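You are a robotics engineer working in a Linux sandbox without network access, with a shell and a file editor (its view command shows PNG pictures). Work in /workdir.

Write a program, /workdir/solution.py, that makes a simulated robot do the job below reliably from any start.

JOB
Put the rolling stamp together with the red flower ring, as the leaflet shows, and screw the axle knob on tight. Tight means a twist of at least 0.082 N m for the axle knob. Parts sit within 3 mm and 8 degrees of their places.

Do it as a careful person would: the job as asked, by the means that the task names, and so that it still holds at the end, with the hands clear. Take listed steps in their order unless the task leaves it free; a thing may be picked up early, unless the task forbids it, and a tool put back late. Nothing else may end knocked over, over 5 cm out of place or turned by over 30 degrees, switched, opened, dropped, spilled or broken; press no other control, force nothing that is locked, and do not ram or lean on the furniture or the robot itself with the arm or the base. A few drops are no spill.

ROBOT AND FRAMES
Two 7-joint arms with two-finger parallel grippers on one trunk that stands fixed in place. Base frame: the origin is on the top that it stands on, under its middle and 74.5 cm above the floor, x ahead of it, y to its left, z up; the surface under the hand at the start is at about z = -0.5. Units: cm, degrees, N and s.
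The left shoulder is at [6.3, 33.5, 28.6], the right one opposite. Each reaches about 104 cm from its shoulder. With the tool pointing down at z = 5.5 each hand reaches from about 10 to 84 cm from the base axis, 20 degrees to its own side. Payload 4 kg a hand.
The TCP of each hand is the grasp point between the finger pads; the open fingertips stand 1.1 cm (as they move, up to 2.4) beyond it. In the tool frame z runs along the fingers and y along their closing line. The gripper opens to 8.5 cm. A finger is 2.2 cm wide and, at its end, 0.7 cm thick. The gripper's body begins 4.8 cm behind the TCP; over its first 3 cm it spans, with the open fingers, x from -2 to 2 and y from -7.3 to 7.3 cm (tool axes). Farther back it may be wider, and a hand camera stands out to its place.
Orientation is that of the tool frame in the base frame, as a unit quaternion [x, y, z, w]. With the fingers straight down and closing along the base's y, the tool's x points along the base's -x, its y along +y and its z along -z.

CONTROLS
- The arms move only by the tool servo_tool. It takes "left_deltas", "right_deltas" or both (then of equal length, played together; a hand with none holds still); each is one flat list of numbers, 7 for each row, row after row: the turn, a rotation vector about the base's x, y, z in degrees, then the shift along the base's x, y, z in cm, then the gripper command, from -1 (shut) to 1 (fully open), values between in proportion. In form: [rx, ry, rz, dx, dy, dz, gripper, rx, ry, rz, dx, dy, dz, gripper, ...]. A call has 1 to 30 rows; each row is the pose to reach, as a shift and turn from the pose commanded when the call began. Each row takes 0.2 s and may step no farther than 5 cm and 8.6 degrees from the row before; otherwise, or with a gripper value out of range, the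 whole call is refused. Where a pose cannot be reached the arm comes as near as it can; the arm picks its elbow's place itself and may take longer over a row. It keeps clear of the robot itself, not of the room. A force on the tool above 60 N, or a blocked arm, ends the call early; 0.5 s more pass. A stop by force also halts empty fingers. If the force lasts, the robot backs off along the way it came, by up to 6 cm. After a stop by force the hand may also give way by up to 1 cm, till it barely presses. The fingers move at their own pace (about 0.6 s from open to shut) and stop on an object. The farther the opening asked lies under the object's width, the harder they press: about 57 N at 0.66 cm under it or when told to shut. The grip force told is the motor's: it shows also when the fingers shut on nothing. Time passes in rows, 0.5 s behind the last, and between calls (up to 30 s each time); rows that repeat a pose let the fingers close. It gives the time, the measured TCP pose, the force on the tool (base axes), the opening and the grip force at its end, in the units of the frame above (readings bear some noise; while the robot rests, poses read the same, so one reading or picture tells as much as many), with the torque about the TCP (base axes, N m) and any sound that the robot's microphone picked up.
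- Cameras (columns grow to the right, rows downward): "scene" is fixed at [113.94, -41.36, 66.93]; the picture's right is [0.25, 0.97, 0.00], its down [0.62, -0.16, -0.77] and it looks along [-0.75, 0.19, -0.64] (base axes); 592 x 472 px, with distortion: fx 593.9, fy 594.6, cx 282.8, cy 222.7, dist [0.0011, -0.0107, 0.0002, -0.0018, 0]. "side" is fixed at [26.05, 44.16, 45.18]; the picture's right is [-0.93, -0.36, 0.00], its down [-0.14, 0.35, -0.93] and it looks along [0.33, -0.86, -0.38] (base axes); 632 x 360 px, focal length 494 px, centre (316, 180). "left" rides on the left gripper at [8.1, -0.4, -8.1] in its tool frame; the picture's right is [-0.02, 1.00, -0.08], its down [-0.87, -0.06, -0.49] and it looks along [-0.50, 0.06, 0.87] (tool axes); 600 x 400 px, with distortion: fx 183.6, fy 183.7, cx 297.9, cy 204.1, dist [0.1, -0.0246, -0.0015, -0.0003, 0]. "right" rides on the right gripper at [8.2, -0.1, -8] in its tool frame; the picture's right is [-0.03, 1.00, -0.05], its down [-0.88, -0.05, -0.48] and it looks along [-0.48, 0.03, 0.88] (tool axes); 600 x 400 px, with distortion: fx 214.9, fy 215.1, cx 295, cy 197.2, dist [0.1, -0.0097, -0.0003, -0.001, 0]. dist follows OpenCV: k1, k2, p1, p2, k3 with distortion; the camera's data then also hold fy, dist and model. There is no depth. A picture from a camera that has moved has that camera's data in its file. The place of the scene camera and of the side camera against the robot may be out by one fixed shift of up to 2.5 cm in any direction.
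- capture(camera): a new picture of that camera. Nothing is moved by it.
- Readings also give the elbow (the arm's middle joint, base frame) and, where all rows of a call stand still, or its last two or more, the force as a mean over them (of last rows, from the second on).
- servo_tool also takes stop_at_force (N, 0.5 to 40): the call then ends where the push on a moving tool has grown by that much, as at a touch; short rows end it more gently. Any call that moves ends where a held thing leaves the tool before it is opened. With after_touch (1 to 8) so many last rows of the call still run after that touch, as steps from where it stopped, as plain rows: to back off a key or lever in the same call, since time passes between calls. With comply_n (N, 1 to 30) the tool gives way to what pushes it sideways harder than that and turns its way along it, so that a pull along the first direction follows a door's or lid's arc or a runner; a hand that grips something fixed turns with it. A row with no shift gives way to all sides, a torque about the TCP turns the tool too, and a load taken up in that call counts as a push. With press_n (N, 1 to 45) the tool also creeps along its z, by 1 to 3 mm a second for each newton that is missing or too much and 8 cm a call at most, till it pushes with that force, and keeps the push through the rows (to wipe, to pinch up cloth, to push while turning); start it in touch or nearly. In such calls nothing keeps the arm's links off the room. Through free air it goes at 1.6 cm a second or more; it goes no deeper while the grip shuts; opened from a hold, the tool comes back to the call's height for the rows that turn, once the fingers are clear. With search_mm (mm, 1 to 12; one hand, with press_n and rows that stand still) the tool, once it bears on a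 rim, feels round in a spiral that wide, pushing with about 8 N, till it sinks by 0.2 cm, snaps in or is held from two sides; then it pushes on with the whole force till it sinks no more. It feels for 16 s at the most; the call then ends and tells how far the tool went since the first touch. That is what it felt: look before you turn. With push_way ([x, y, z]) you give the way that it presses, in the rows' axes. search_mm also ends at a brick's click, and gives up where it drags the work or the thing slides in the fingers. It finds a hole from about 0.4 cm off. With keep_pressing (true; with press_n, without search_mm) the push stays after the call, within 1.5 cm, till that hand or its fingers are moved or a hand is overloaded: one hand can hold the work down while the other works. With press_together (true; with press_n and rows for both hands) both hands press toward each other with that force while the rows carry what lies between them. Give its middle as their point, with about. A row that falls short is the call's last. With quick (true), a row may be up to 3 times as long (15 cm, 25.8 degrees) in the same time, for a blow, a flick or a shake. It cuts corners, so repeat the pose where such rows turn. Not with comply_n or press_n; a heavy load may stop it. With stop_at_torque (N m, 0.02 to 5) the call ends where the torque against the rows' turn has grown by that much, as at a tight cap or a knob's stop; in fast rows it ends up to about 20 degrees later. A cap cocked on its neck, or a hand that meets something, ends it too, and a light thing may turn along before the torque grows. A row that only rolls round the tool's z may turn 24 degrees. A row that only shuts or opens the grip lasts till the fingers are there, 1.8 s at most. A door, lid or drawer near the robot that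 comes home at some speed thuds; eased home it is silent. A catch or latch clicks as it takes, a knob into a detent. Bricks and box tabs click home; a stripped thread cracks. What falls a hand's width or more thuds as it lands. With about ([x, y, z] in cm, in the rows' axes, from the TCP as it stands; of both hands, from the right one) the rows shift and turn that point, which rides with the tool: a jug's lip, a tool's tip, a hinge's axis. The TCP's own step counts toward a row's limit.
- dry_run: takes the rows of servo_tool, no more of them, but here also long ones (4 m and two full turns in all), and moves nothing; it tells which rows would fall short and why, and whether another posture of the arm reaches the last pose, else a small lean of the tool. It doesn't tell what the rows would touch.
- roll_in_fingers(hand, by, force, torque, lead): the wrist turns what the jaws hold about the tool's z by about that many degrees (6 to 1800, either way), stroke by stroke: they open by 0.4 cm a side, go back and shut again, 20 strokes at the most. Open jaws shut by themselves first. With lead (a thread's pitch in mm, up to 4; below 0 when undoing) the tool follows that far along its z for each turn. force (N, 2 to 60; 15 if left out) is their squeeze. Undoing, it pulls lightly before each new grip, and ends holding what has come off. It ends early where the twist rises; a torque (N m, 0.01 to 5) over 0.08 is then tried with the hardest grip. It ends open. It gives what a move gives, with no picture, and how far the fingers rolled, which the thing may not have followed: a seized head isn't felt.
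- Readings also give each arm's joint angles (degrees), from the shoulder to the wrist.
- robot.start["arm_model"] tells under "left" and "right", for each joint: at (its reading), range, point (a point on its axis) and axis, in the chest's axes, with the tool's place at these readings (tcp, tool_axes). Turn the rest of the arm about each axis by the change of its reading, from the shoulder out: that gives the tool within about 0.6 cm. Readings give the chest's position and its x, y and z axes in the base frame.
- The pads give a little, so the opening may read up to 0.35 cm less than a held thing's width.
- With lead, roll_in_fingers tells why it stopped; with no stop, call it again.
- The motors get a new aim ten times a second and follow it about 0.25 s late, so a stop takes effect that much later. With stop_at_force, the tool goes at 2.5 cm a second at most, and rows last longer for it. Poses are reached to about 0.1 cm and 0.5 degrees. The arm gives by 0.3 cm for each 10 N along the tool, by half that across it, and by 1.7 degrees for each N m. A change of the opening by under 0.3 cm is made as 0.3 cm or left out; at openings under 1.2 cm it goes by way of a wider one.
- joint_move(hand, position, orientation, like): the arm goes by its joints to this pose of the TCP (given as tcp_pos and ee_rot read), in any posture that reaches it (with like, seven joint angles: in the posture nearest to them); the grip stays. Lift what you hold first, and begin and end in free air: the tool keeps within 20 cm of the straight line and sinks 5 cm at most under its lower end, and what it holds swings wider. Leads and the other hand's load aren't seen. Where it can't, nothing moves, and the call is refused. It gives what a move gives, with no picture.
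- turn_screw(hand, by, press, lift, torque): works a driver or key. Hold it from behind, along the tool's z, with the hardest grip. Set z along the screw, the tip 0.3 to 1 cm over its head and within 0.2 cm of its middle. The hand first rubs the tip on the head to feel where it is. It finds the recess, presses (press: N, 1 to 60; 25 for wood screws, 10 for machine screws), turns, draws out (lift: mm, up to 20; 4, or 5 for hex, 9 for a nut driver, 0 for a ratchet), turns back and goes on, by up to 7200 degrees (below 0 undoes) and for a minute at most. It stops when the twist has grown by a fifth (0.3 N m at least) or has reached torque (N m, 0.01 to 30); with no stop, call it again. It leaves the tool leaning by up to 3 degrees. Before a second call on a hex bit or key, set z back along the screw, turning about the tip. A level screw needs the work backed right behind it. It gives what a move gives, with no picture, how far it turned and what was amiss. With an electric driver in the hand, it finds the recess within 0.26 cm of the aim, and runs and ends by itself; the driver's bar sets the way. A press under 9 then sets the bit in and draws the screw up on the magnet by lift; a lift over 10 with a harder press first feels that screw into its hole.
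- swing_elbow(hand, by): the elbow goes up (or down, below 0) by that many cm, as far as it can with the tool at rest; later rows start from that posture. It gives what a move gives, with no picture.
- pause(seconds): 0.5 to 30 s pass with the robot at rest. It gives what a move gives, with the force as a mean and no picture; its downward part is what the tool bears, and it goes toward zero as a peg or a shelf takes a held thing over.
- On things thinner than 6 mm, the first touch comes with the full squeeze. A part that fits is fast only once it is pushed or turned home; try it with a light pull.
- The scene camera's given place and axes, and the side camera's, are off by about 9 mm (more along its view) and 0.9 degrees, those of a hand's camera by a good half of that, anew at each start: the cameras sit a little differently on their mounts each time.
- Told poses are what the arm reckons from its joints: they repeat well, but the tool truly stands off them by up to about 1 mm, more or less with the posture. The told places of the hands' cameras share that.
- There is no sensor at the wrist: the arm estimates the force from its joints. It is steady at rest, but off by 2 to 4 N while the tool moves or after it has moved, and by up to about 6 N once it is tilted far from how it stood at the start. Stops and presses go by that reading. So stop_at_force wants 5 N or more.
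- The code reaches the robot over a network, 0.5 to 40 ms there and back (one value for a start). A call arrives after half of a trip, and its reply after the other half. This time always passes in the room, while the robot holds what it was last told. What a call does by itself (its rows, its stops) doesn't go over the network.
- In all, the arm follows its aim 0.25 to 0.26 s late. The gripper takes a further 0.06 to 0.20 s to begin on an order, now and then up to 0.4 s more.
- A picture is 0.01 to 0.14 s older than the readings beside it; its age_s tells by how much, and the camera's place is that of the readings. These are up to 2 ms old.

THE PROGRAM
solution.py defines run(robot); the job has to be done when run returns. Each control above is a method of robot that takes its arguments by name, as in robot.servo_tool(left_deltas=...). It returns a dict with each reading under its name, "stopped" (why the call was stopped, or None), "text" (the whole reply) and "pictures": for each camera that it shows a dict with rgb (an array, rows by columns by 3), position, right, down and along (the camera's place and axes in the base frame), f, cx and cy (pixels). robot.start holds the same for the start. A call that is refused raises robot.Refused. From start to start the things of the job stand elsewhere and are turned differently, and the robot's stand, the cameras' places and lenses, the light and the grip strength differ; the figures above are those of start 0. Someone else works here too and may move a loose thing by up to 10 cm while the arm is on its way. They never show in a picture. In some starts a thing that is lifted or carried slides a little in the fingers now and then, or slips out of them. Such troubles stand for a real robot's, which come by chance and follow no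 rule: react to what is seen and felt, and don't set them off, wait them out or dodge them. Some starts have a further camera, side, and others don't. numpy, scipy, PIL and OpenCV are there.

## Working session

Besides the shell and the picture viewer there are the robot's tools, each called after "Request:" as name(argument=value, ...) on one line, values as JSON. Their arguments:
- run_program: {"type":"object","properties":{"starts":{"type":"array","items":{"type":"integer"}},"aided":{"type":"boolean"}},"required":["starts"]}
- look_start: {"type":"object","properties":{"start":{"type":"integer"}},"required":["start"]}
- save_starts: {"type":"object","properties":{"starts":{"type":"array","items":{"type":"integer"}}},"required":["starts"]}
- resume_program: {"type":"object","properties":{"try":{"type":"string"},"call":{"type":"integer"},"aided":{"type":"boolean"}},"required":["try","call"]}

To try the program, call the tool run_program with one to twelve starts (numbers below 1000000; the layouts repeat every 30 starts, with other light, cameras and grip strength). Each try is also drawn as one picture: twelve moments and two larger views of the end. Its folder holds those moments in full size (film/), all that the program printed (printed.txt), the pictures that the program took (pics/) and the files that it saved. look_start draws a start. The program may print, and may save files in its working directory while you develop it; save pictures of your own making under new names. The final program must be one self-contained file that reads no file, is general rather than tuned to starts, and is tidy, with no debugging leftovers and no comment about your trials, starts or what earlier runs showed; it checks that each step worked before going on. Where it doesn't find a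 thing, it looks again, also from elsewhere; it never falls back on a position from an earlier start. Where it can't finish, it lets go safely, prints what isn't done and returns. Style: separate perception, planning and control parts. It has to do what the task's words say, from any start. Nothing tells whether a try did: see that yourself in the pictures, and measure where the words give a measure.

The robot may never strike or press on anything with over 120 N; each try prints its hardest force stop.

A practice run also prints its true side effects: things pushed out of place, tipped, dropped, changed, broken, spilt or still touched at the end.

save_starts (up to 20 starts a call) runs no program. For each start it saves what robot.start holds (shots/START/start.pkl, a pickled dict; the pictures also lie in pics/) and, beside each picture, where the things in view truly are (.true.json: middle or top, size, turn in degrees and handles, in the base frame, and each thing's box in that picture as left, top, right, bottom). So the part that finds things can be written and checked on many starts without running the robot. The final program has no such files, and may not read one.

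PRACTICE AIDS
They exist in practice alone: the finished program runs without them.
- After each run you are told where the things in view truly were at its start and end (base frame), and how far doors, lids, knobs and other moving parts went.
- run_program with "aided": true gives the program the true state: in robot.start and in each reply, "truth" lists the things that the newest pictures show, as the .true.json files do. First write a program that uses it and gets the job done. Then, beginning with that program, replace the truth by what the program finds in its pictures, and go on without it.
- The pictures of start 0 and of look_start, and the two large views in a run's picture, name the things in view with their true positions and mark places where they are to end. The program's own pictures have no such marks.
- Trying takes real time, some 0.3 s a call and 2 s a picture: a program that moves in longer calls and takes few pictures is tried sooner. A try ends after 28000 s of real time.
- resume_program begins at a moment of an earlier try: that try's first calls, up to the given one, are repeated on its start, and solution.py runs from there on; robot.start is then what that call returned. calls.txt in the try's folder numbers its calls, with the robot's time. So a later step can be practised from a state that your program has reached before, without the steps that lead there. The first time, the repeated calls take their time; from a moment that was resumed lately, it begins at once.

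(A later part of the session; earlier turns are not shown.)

View /workdir/runs/081_start605/film.png

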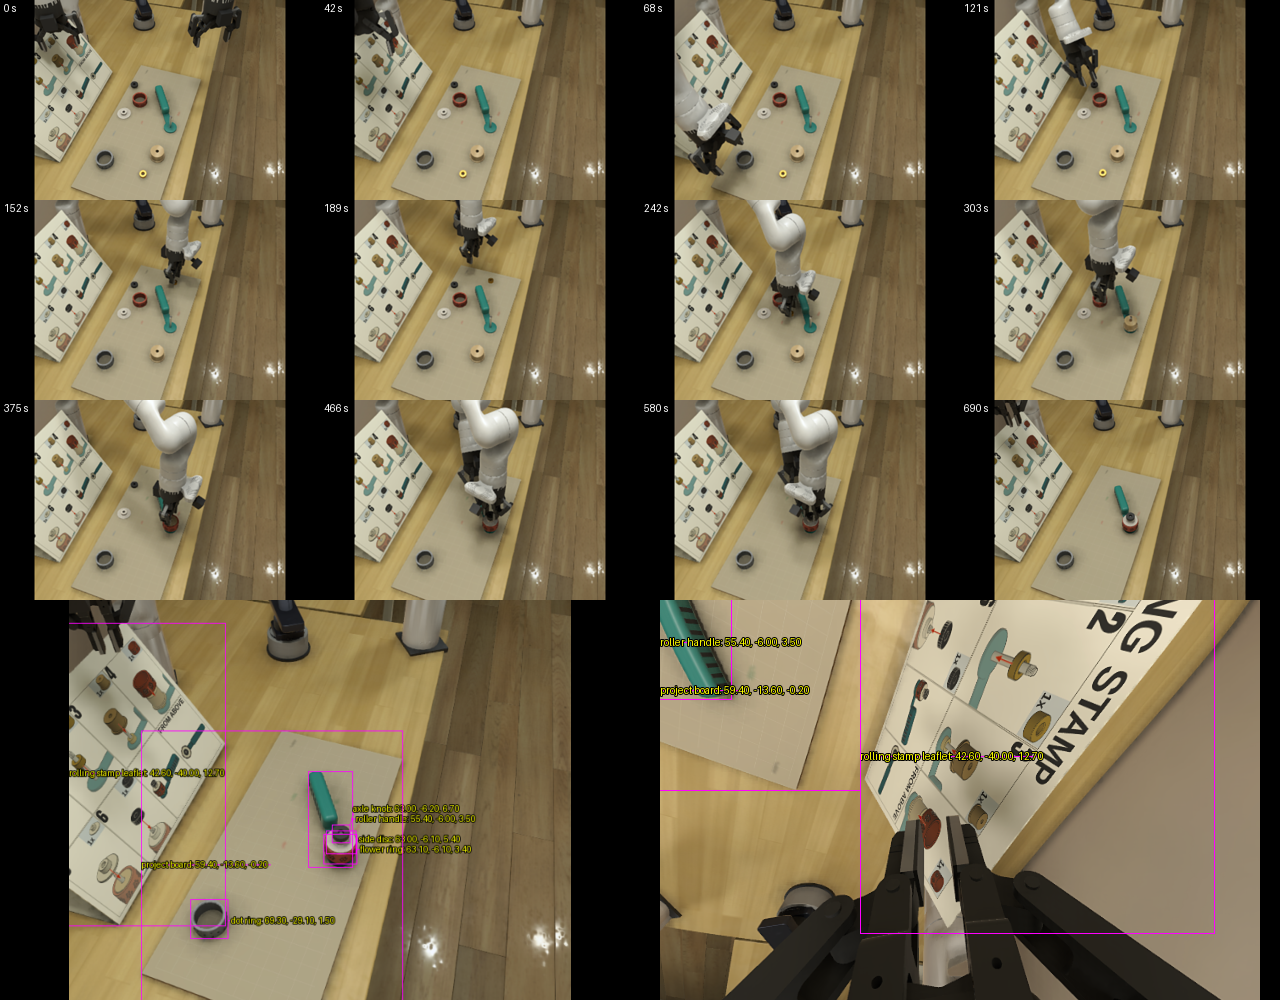

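```bash
cd /workdir && md5sum solution.py && grep -n -i -E "truth|open\(|pickle|np\.load|imwrite|\.save\(|start [0-9]|debug|todo" solution.py; grep -n "print(" solution.py; tail -5 runs/081_start605/calls.txt | cut -c1-300
```

```text
c6beaa0667be642c0df1bae0fd260312  solution.py
1451:                print(f'{trouble}; trying again')
1884:        print('The stamp is put together and its axle knob is tight.')
1897:        print(f'{trouble}. Not done: {", ".join(step[0] for step in steps)}.')
377 681.8 s servo_tool
378 684.4 s servo_tool
379 685.4 s servo_tool
380 686.3 s servo_tool
381 689.6 s servo_tool
```

```bash
cd /workdir && cp solution.py solution_081.py && cp -r src src_081
```

```text
(no output)
```

Request:
run_program(starts=[613,614,615,616,617,618,619,620,621,622,623,624])

```text
start 613: the program ran to its end; ended at 550 s after 290 calls; force stops 0; side effects: none; picture: runs/082_start613/film.png
truly, at the start (base frame, cm): roller handle middle [25.4, 51.2, 3.9], turned -147.0 degrees; spacer middle [60.8, 63.4, 1.0], turned -123.0 degrees; roller drum middle [32.5, 41.1, 2.1], turned -97.0 degrees; flower ring middle [43.1, 34.8, 1.9], turned -48.0 degrees; side disc middle [22.3, 40.2, 1.1], turned 91.0 degrees; axle knob middle [32.3, 29.9, 1.2], turned -4.0 degrees; dot ring middle [58.6, 47.6, 1.9], turned -153.0 degrees; project board middle [40.3, 46.0, 0.2], turned -153.0 degrees; rolling stamp leaflet middle [55.5, 15.4, 13.1], turned -150.0 degrees
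truly, at the end (base frame, cm): roller handle middle [45.4, 51.4, 3.9], turned -119.0 degrees; spacer middle [49.1, 58.1, 1.5], turned -138.0 degrees; roller drum middle [49.1, 58.1, 3.6], turned -56.0 degrees; flower ring middle [49.1, 58.1, 3.8], turned -39.0 degrees; side disc middle [49.1, 58.1, 5.7], turned 82.0 degrees; axle knob middle [49.1, 58.1, 7.1], turned 80.0 degrees; project board middle [40.3, 46.0, 0.2], turned -153.0 degrees; dot ring middle [58.6, 47.6, 1.9], turned -153.0 degrees; rolling stamp leaflet middle [55.5, 15.4, 13.1], turned -150.0 degrees
The stamp is put together and its axle knob is tight.

start 614: the program ran to its end; ended at 551 s after 298 calls; force stops 0; side effects: none; picture: runs/082_start614/film.png
truly, at the start (base frame, cm): roller handle middle [36.9, 45.1, 3.4], turned -91.0 degrees; spacer middle [52.8, 45.3, 0.6], turned 149.0 degrees; roller drum middle [43.6, 31.0, 1.6], turned -137.0 degrees; flower ring middle [60.4, 62.0, 1.4], turned 113.0 degrees; side disc middle [27.7, 21.0, 0.7], turned 88.0 degrees; axle knob middle [21.8, 27.8, 0.7], turned -90.0 degrees; rolling stamp leaflet middle [54.9, 10.7, 12.7], turned -137.0 degrees; dot ring middle [61.2, 48.3, 1.4], turned -143.0 degrees; project board middle [43.4, 43.7, -0.3], turned -143.0 degrees
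truly, at the end (base frame, cm): roller handle middle [37.0, 45.0, 3.4], turned -92.0 degrees; spacer middle [37.2, 52.6, 1.1], turned 171.0 degrees; roller drum middle [37.2, 52.6, 3.1], turned -92.0 degrees; flower ring middle [37.2, 52.6, 3.3], turned 119.0 degrees; side disc middle [37.2, 52.6, 5.3], turned 149.0 degrees; axle knob middle [37.2, 52.6, 6.6], turned -37.0 degrees; project board middle [43.3, 43.6, -0.3], turned -143.0 degrees; rolling stamp leaflet middle [54.9, 10.7, 12.7], turned -137.0 degrees; dot ring middle [61.1, 48.2, 1.4], turned -143.0 degrees
The stamp is put together and its axle knob is tight.

start 615: the program ran to its end; ended at 530 s after 282 calls; force stops 0; side effects: none; picture: runs/082_start615/film.png
truly, at the start (base frame, cm): roller handle middle [64.0, 12.8, 4.0], turned 17.0 degrees; spacer middle [84.8, 15.1, 1.2], turned -123.0 degrees; roller drum middle [50.4, 29.7, 2.2], turned -48.0 degrees; flower ring middle [61.1, 22.5, 2.0], turned 142.0 degrees; side disc middle [45.9, 11.0, 1.3], turned 125.0 degrees; axle knob middle [53.7, 4.7, 1.3], turned -167.0 degrees; rolling stamp leaflet middle [60.4, -10.5, 13.2], turned -179.0 degrees; project board middle [62.4, 16.6, 0.3], turned 178.0 degrees; dot ring middle [79.1, 9.1, 2.0], turned 178.0 degrees
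truly, at the end (base frame, cm): roller handle middle [48.6, 18.5, 4.0], turned -45.0 degrees; spacer middle [43.2, 23.9, 1.7], turned -73.0 degrees; roller drum middle [43.2, 23.9, 3.7], turned -15.0 degrees; flower ring middle [43.2, 23.9, 3.9], turned 175.0 degrees; side disc middle [43.2, 24.0, 5.9], turned -177.0 degrees; axle knob middle [43.2, 23.9, 7.2], turned -104.0 degrees; rolling stamp leaflet middle [60.4, -10.5, 13.2], turned -179.0 degrees; project board middle [62.4, 16.6, 0.3], turned 178.0 degrees
The stamp is put together and its axle knob is tight.

start 616: the program ran to its end; ended at 553 s after 296 calls; force stops 0; side effects: none; picture: runs/082_start616/film.png
truly, at the start (base frame, cm): roller handle middle [77.0, -20.3, 3.8], turned 134.0 degrees; spacer middle [66.8, -25.4, 0.9], turned -44.0 degrees; roller drum middle [58.8, -3.9, 2.0], turned -84.0 degrees; flower ring middle [60.3, -27.8, 1.8], turned -109.0 degrees; side disc middle [42.7, 6.8, 0.9], turned -179.0 degrees; axle knob middle [58.1, -19.6, 1.1], turned 18.0 degrees; rolling stamp leaflet middle [49.1, -44.8, 13.0], turned 149.0 degrees; project board middle [61.5, -17.0, 0.1], turned 152.0 degrees; dot ring middle [73.1, -31.3, 1.8], turned 152.0 degrees
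truly, at the end (base frame, cm): roller handle middle [60.8, -14.2, 3.8], turned 164.0 degrees; spacer middle [68.1, -16.4, 1.4], turned -11.0 degrees; roller drum middle [68.1, -16.4, 3.5], turned -73.0 degrees; flower ring middle [68.1, -16.4, 3.7], turned -75.0 degrees; side disc middle [68.1, -16.3, 5.6], turned -111.0 degrees; axle knob middle [68.1, -16.3, 7.0], turned 29.0 degrees; rolling stamp leaflet middle [49.1, -44.8, 13.0], turned 149.0 degrees; project board middle [61.5, -17.0, 0.1], turned 151.0 degrees
The stamp is put together and its axle knob is tight.

start 617: the program ran to its end; ended at 511 s after 275 calls; force stops 0; side effects: none; picture: runs/082_start617/film.png
truly, at the start (base frame, cm): roller handle middle [44.8, 29.8, 3.7], turned -102.0 degrees; spacer middle [91.7, 44.4, 0.9], turned -67.0 degrees; roller drum middle [47.8, 12.6, 1.9], turned 21.0 degrees; flower ring middle [69.4, 28.4, 1.7], turned -138.0 degrees; side disc middle [60.1, 41.0, 1.0], turned -129.0 degrees; axle knob middle [70.7, 41.8, 1.0], turned -39.0 degrees; rolling stamp leaflet middle [64.3, 0.0, 13.0], turned -167.0 degrees
truly, at the end (base frame, cm): roller handle middle [50.5, 27.2, 3.7], turned -95.0 degrees; spacer middle [51.2, 34.8, 1.4], turned -50.0 degrees; roller drum middle [51.2, 34.8, 3.4], turned 65.0 degrees; flower ring middle [51.2, 34.8, 3.6], turned -105.0 degrees; side disc middle [51.2, 34.8, 5.6], turned -111.0 degrees; axle knob middle [51.2, 34.8, 6.9], turned -29.0 degrees
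The stamp is put together and its axle knob is tight.

start 618: the program ran to its end; ended at 551 s after 296 calls; force stops 0; side effects: none; picture: runs/082_start618/film.png
truly, at the start (base frame, cm): roller handle middle [50.1, 29.5, 4.0], turned -4.0 degrees; spacer middle [50.9, 8.9, 1.1], turned 154.0 degrees; roller drum middle [72.5, 25.0, 2.2], turned -122.0 degrees; flower ring middle [29.9, 20.9, 1.9], turned -74.0 degrees; side disc middle [35.0, 28.5, 1.2], turned 22.0 degrees; axle knob middle [58.4, 17.0, 1.3], turned -89.0 degrees; rolling stamp leaflet middle [54.1, -10.9, 13.2], turned -176.0 degrees; project board middle [47.7, 17.0, 0.3], turned -177.0 degrees; dot ring middle [65.1, 11.0, 1.9], turned -177.0 degrees
truly, at the end (base frame, cm): roller handle middle [39.9, 20.0, 4.0], turned -125.0 degrees; spacer middle [44.3, 26.2, 1.6], turned -174.0 degrees; roller drum middle [44.3, 26.2, 3.7], turned -110.0 degrees; flower ring middle [44.2, 26.2, 3.8], turned 1.0 degrees; side disc middle [44.3, 26.2, 5.8], turned 65.0 degrees; axle knob middle [44.3, 26.2, 7.2], turned -67.0 degrees; rolling stamp leaflet middle [54.1, -10.9, 13.2], turned -176.0 degrees; project board middle [47.7, 17.0, 0.3], turned -177.0 degrees
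The stamp is put together and its axle knob is tight.

start 619: the program ran to its end; ended at 586 s after 321 calls; force stops 0; side effects: none; picture: runs/082_start619/film.png
truly, at the start (base frame, cm): roller handle middle [40.4, 22.1, 3.4], turned -31.0 degrees; spacer middle [54.9, 9.3, 0.6], turned -73.0 degrees; roller drum middle [20.7, 28.0, 1.6], turned 122.0 degrees; flower ring middle [65.3, 23.8, 1.4], turned 58.0 degrees; side disc middle [22.2, 9.3, 0.7], turned 150.0 degrees; axle knob middle [68.9, 16.8, 0.7], turned 127.0 degrees; rolling stamp leaflet middle [36.9, -11.5, 12.6], turned 170.0 degrees; project board middle [47.6, 19.3, -0.3], turned 178.0 degrees; dot ring middle [64.4, 11.9, 1.4], turned 178.0 degrees
truly, at the end (base frame, cm): roller handle middle [40.3, 21.8, 3.4], turned -33.0 degrees; spacer middle [33.9, 26.0, 1.1], turned -1.0 degrees; roller drum middle [34.0, 26.0, 3.1], turned -177.0 degrees; flower ring middle [34.0, 26.1, 3.3], turned 98.0 degrees; side disc middle [33.9, 26.0, 5.3], turned -162.0 degrees; axle knob middle [33.9, 26.0, 6.6], turned 168.0 degrees; rolling stamp leaflet middle [36.9, -11.5, 12.6], turned 170.0 degrees
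the drum has slid in the fingers; trying again
the drum has slid in the fingers; trying again
the drum is not on the axle; trying again
The stamp is put together and its axle knob is tight.

start 620: the program ran to its end; ended at 509 s after 265 calls; force stops 0; side effects: none; picture: runs/082_start620/film.png
truly, at the start (base frame, cm): roller handle middle [50.9, -27.2, 3.4], turned 21.0 degrees; spacer middle [55.8, -41.2, 0.6], turned -162.0 degrees; roller drum middle [39.8, -14.2, 1.6], turned -178.0 degrees; flower ring middle [70.5, -36.4, 1.4], turned -145.0 degrees; side disc middle [45.1, -10.2, 0.5], turned -60.0 degrees; axle knob middle [37.1, -36.1, 0.7], turned -113.0 degrees; rolling stamp leaflet middle [29.3, -52.4, 12.6], turned 131.0 degrees; dot ring middle [56.7, -49.4, 1.4], turned 137.0 degrees; project board middle [49.1, -32.7, -0.3], turned 137.0 degrees
truly, at the end (base frame, cm): roller handle middle [44.9, -23.8, 3.4], turned 50.0 degrees; spacer middle [39.9, -29.6, 1.1], turned -178.0 degrees; roller drum middle [39.9, -29.6, 3.1], turned 126.0 degrees; flower ring middle [40.0, -29.6, 3.3], turned -169.0 degrees; side disc middle [39.9, -29.6, 5.3], turned -117.0 degrees; axle knob middle [39.9, -29.6, 6.6], turned 153.0 degrees; rolling stamp leaflet middle [29.3, -52.4, 12.6], turned 131.0 degrees; dot ring middle [56.7, -49.4, 1.4], turned 137.0 degrees; project board middle [49.1, -32.6, -0.3], turned 137.0 degrees
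The stamp is put together and its axle knob is tight.

start 621: the program ran to its end; ended at 556 s after 284 calls; force stops 0; side effects: none; picture: runs/082_start621/film.png
truly, at the start (base frame, cm): roller handle middle [63.4, -19.8, 3.3], turned -165.0 degrees; spacer middle [49.7, -10.6, 0.4], turned 68.0 degrees; roller drum middle [39.1, -19.6, 1.5], turned 25.0 degrees; flower ring middle [51.3, -28.4, 1.2], turned -4.0 degrees; side disc middle [28.5, -14.2, 0.5], turned 67.0 degrees; axle knob middle [38.0, -29.4, 0.6], turned 139.0 degrees; rolling stamp leaflet middle [31.1, -47.3, 12.5], turned 130.0 degrees; dot ring middle [61.5, -42.7, 1.2], turned 139.0 degrees; project board middle [53.3, -26.2, -0.4], turned 139.0 degrees
truly, at the end (base frame, cm): roller handle middle [61.1, -22.3, 3.3], turned 150.0 degrees; spacer middle [67.8, -26.1, 0.9], turned 62.0 degrees; roller drum middle [67.8, -26.1, 3.0], turned 24.0 degrees; flower ring middle [67.8, -26.1, 3.1], turned 9.0 degrees; side disc middle [67.8, -26.1, 5.1], turned 102.0 degrees; axle knob middle [67.7, -26.1, 6.5], turned 155.0 degrees; rolling stamp leaflet middle [31.1, -47.3, 12.5], turned 130.0 degrees; dot ring middle [61.5, -42.7, 1.2], turned 139.0 degrees; project board middle [53.4, -26.2, -0.4], turned 139.0 degrees
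The stamp is put together and its axle knob is tight.

start 622: the program ran to its end; ended at 538 s after 281 calls; force stops 0; side effects: none; picture: runs/082_start622/film.png
truly, at the start (base frame, cm): roller handle middle [64.4, -23.9, 3.1], turned 134.0 degrees; spacer middle [51.3, -4.3, 0.3], turned -63.0 degrees; roller drum middle [80.1, -27.3, 1.3], turned -179.0 degrees; flower ring middle [66.3, -15.0, 1.1], turned -3.0 degrees; side disc middle [38.3, -1.5, -0.3], turned 115.0 degrees; axle knob middle [52.7, -7.4, 0.4], turned 23.0 degrees; rolling stamp leaflet middle [35.5, -44.8, 12.3], turned 156.0 degrees; dot ring middle [70.9, -41.2, 1.1], turned 144.0 degrees; project board middle [61.1, -25.7, -0.6], turned 144.0 degrees
truly, at the end (base frame, cm): roller handle middle [64.4, -24.0, 3.1], turned 132.0 degrees; spacer middle [69.6, -29.6, 0.8], turned -155.0 degrees; roller drum middle [69.6, -29.6, 2.8], turned -170.0 degrees; flower ring middle [69.5, -29.6, 3.0], turned -3.0 degrees; side disc middle [69.6, -29.7, 5.0], turned 99.0 degrees; axle knob middle [69.5, -29.6, 6.3], turned 23.0 degrees; rolling stamp leaflet middle [35.5, -44.8, 12.3], turned 156.0 degrees; project board middle [61.2, -25.7, -0.6], turned 144.0 degrees
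The stamp is put together and its axle knob is tight.

start 623: the program ran to its end; ended at 563 s after 296 calls; force stops 0; side effects: none; picture: runs/082_start623/film.png
truly, at the start (base frame, cm): roller handle middle [46.7, 45.0, 3.4], turned 99.0 degrees; spacer middle [50.5, 52.1, 0.5], turned 18.0 degrees; roller drum middle [27.3, 38.9, 1.6], turned 88.0 degrees; flower ring middle [61.8, 62.6, 1.3], turned -36.0 degrees; side disc middle [55.5, 35.9, 0.6], turned -66.0 degrees; axle knob middle [21.1, 30.0, 0.7], turned 90.0 degrees; project board middle [45.6, 40.3, -0.3], turned -150.0 degrees; dot ring middle [63.8, 42.8, 1.3], turned -150.0 degrees; rolling stamp leaflet middle [64.5, 16.4, 12.6], turned -157.0 degrees
truly, at the end (base frame, cm): roller handle middle [42.9, 30.7, 3.4], turned -129.0 degrees; spacer middle [47.6, 36.7, 1.0], turned -4.0 degrees; roller drum middle [47.7, 36.7, 3.1], turned 102.0 degrees; flower ring middle [47.7, 36.7, 3.2], turned -65.0 degrees; side disc middle [47.7, 36.7, 5.2], turned -72.0 degrees; axle knob middle [47.7, 36.7, 6.5], turned 102.0 degrees; project board middle [45.6, 40.3, -0.3], turned -150.0 degrees; dot ring middle [63.8, 42.8, 1.3], turned -150.0 degrees
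The stamp is put together and its axle knob is tight.

start 624: the program ran to its end; ended at 529 s after 274 calls; force stops 0; side effects: none; picture: runs/082_start624/film.png
truly, at the start (base frame, cm): roller handle middle [62.0, -36.2, 3.1], turned -155.0 degrees; spacer middle [69.1, -38.5, 0.3], turned 158.0 degrees; roller drum middle [74.0, -43.4, 1.3], turned -19.0 degrees; flower ring middle [51.2, -15.9, 1.1], turned 11.0 degrees; side disc middle [40.6, -37.4, 0.4], turned 42.0 degrees; axle knob middle [36.5, -8.2, 0.4], turned 119.0 degrees; rolling stamp leaflet middle [28.4, -52.4, 12.3], turned 129.0 degrees; dot ring middle [55.5, -48.5, 1.1], turned 132.0 degrees; project board middle [49.4, -31.2, -0.6], turned 132.0 degrees
truly, at the end (base frame, cm): roller handle middle [55.7, -32.2, 3.1], turned 174.0 degrees; spacer middle [63.3, -33.0, 0.8], turned -154.0 degrees; roller drum middle [63.3, -33.1, 2.8], turned 33.0 degrees; flower ring middle [63.3, -33.1, 3.0], turned 33.0 degrees; side disc middle [63.3, -33.1, 5.0], turned 93.0 degrees; axle knob middle [63.3, -33.1, 6.3], turned 126.0 degrees; rolling stamp leaflet middle [28.4, -52.4, 12.3], turned 129.0 degrees; dot ring middle [55.6, -48.4, 1.1], turned 132.0 degrees; project board middle [49.4, -31.1, -0.6], turned 132.0 degrees
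The stamp is put together and its axle knob is tight.
```

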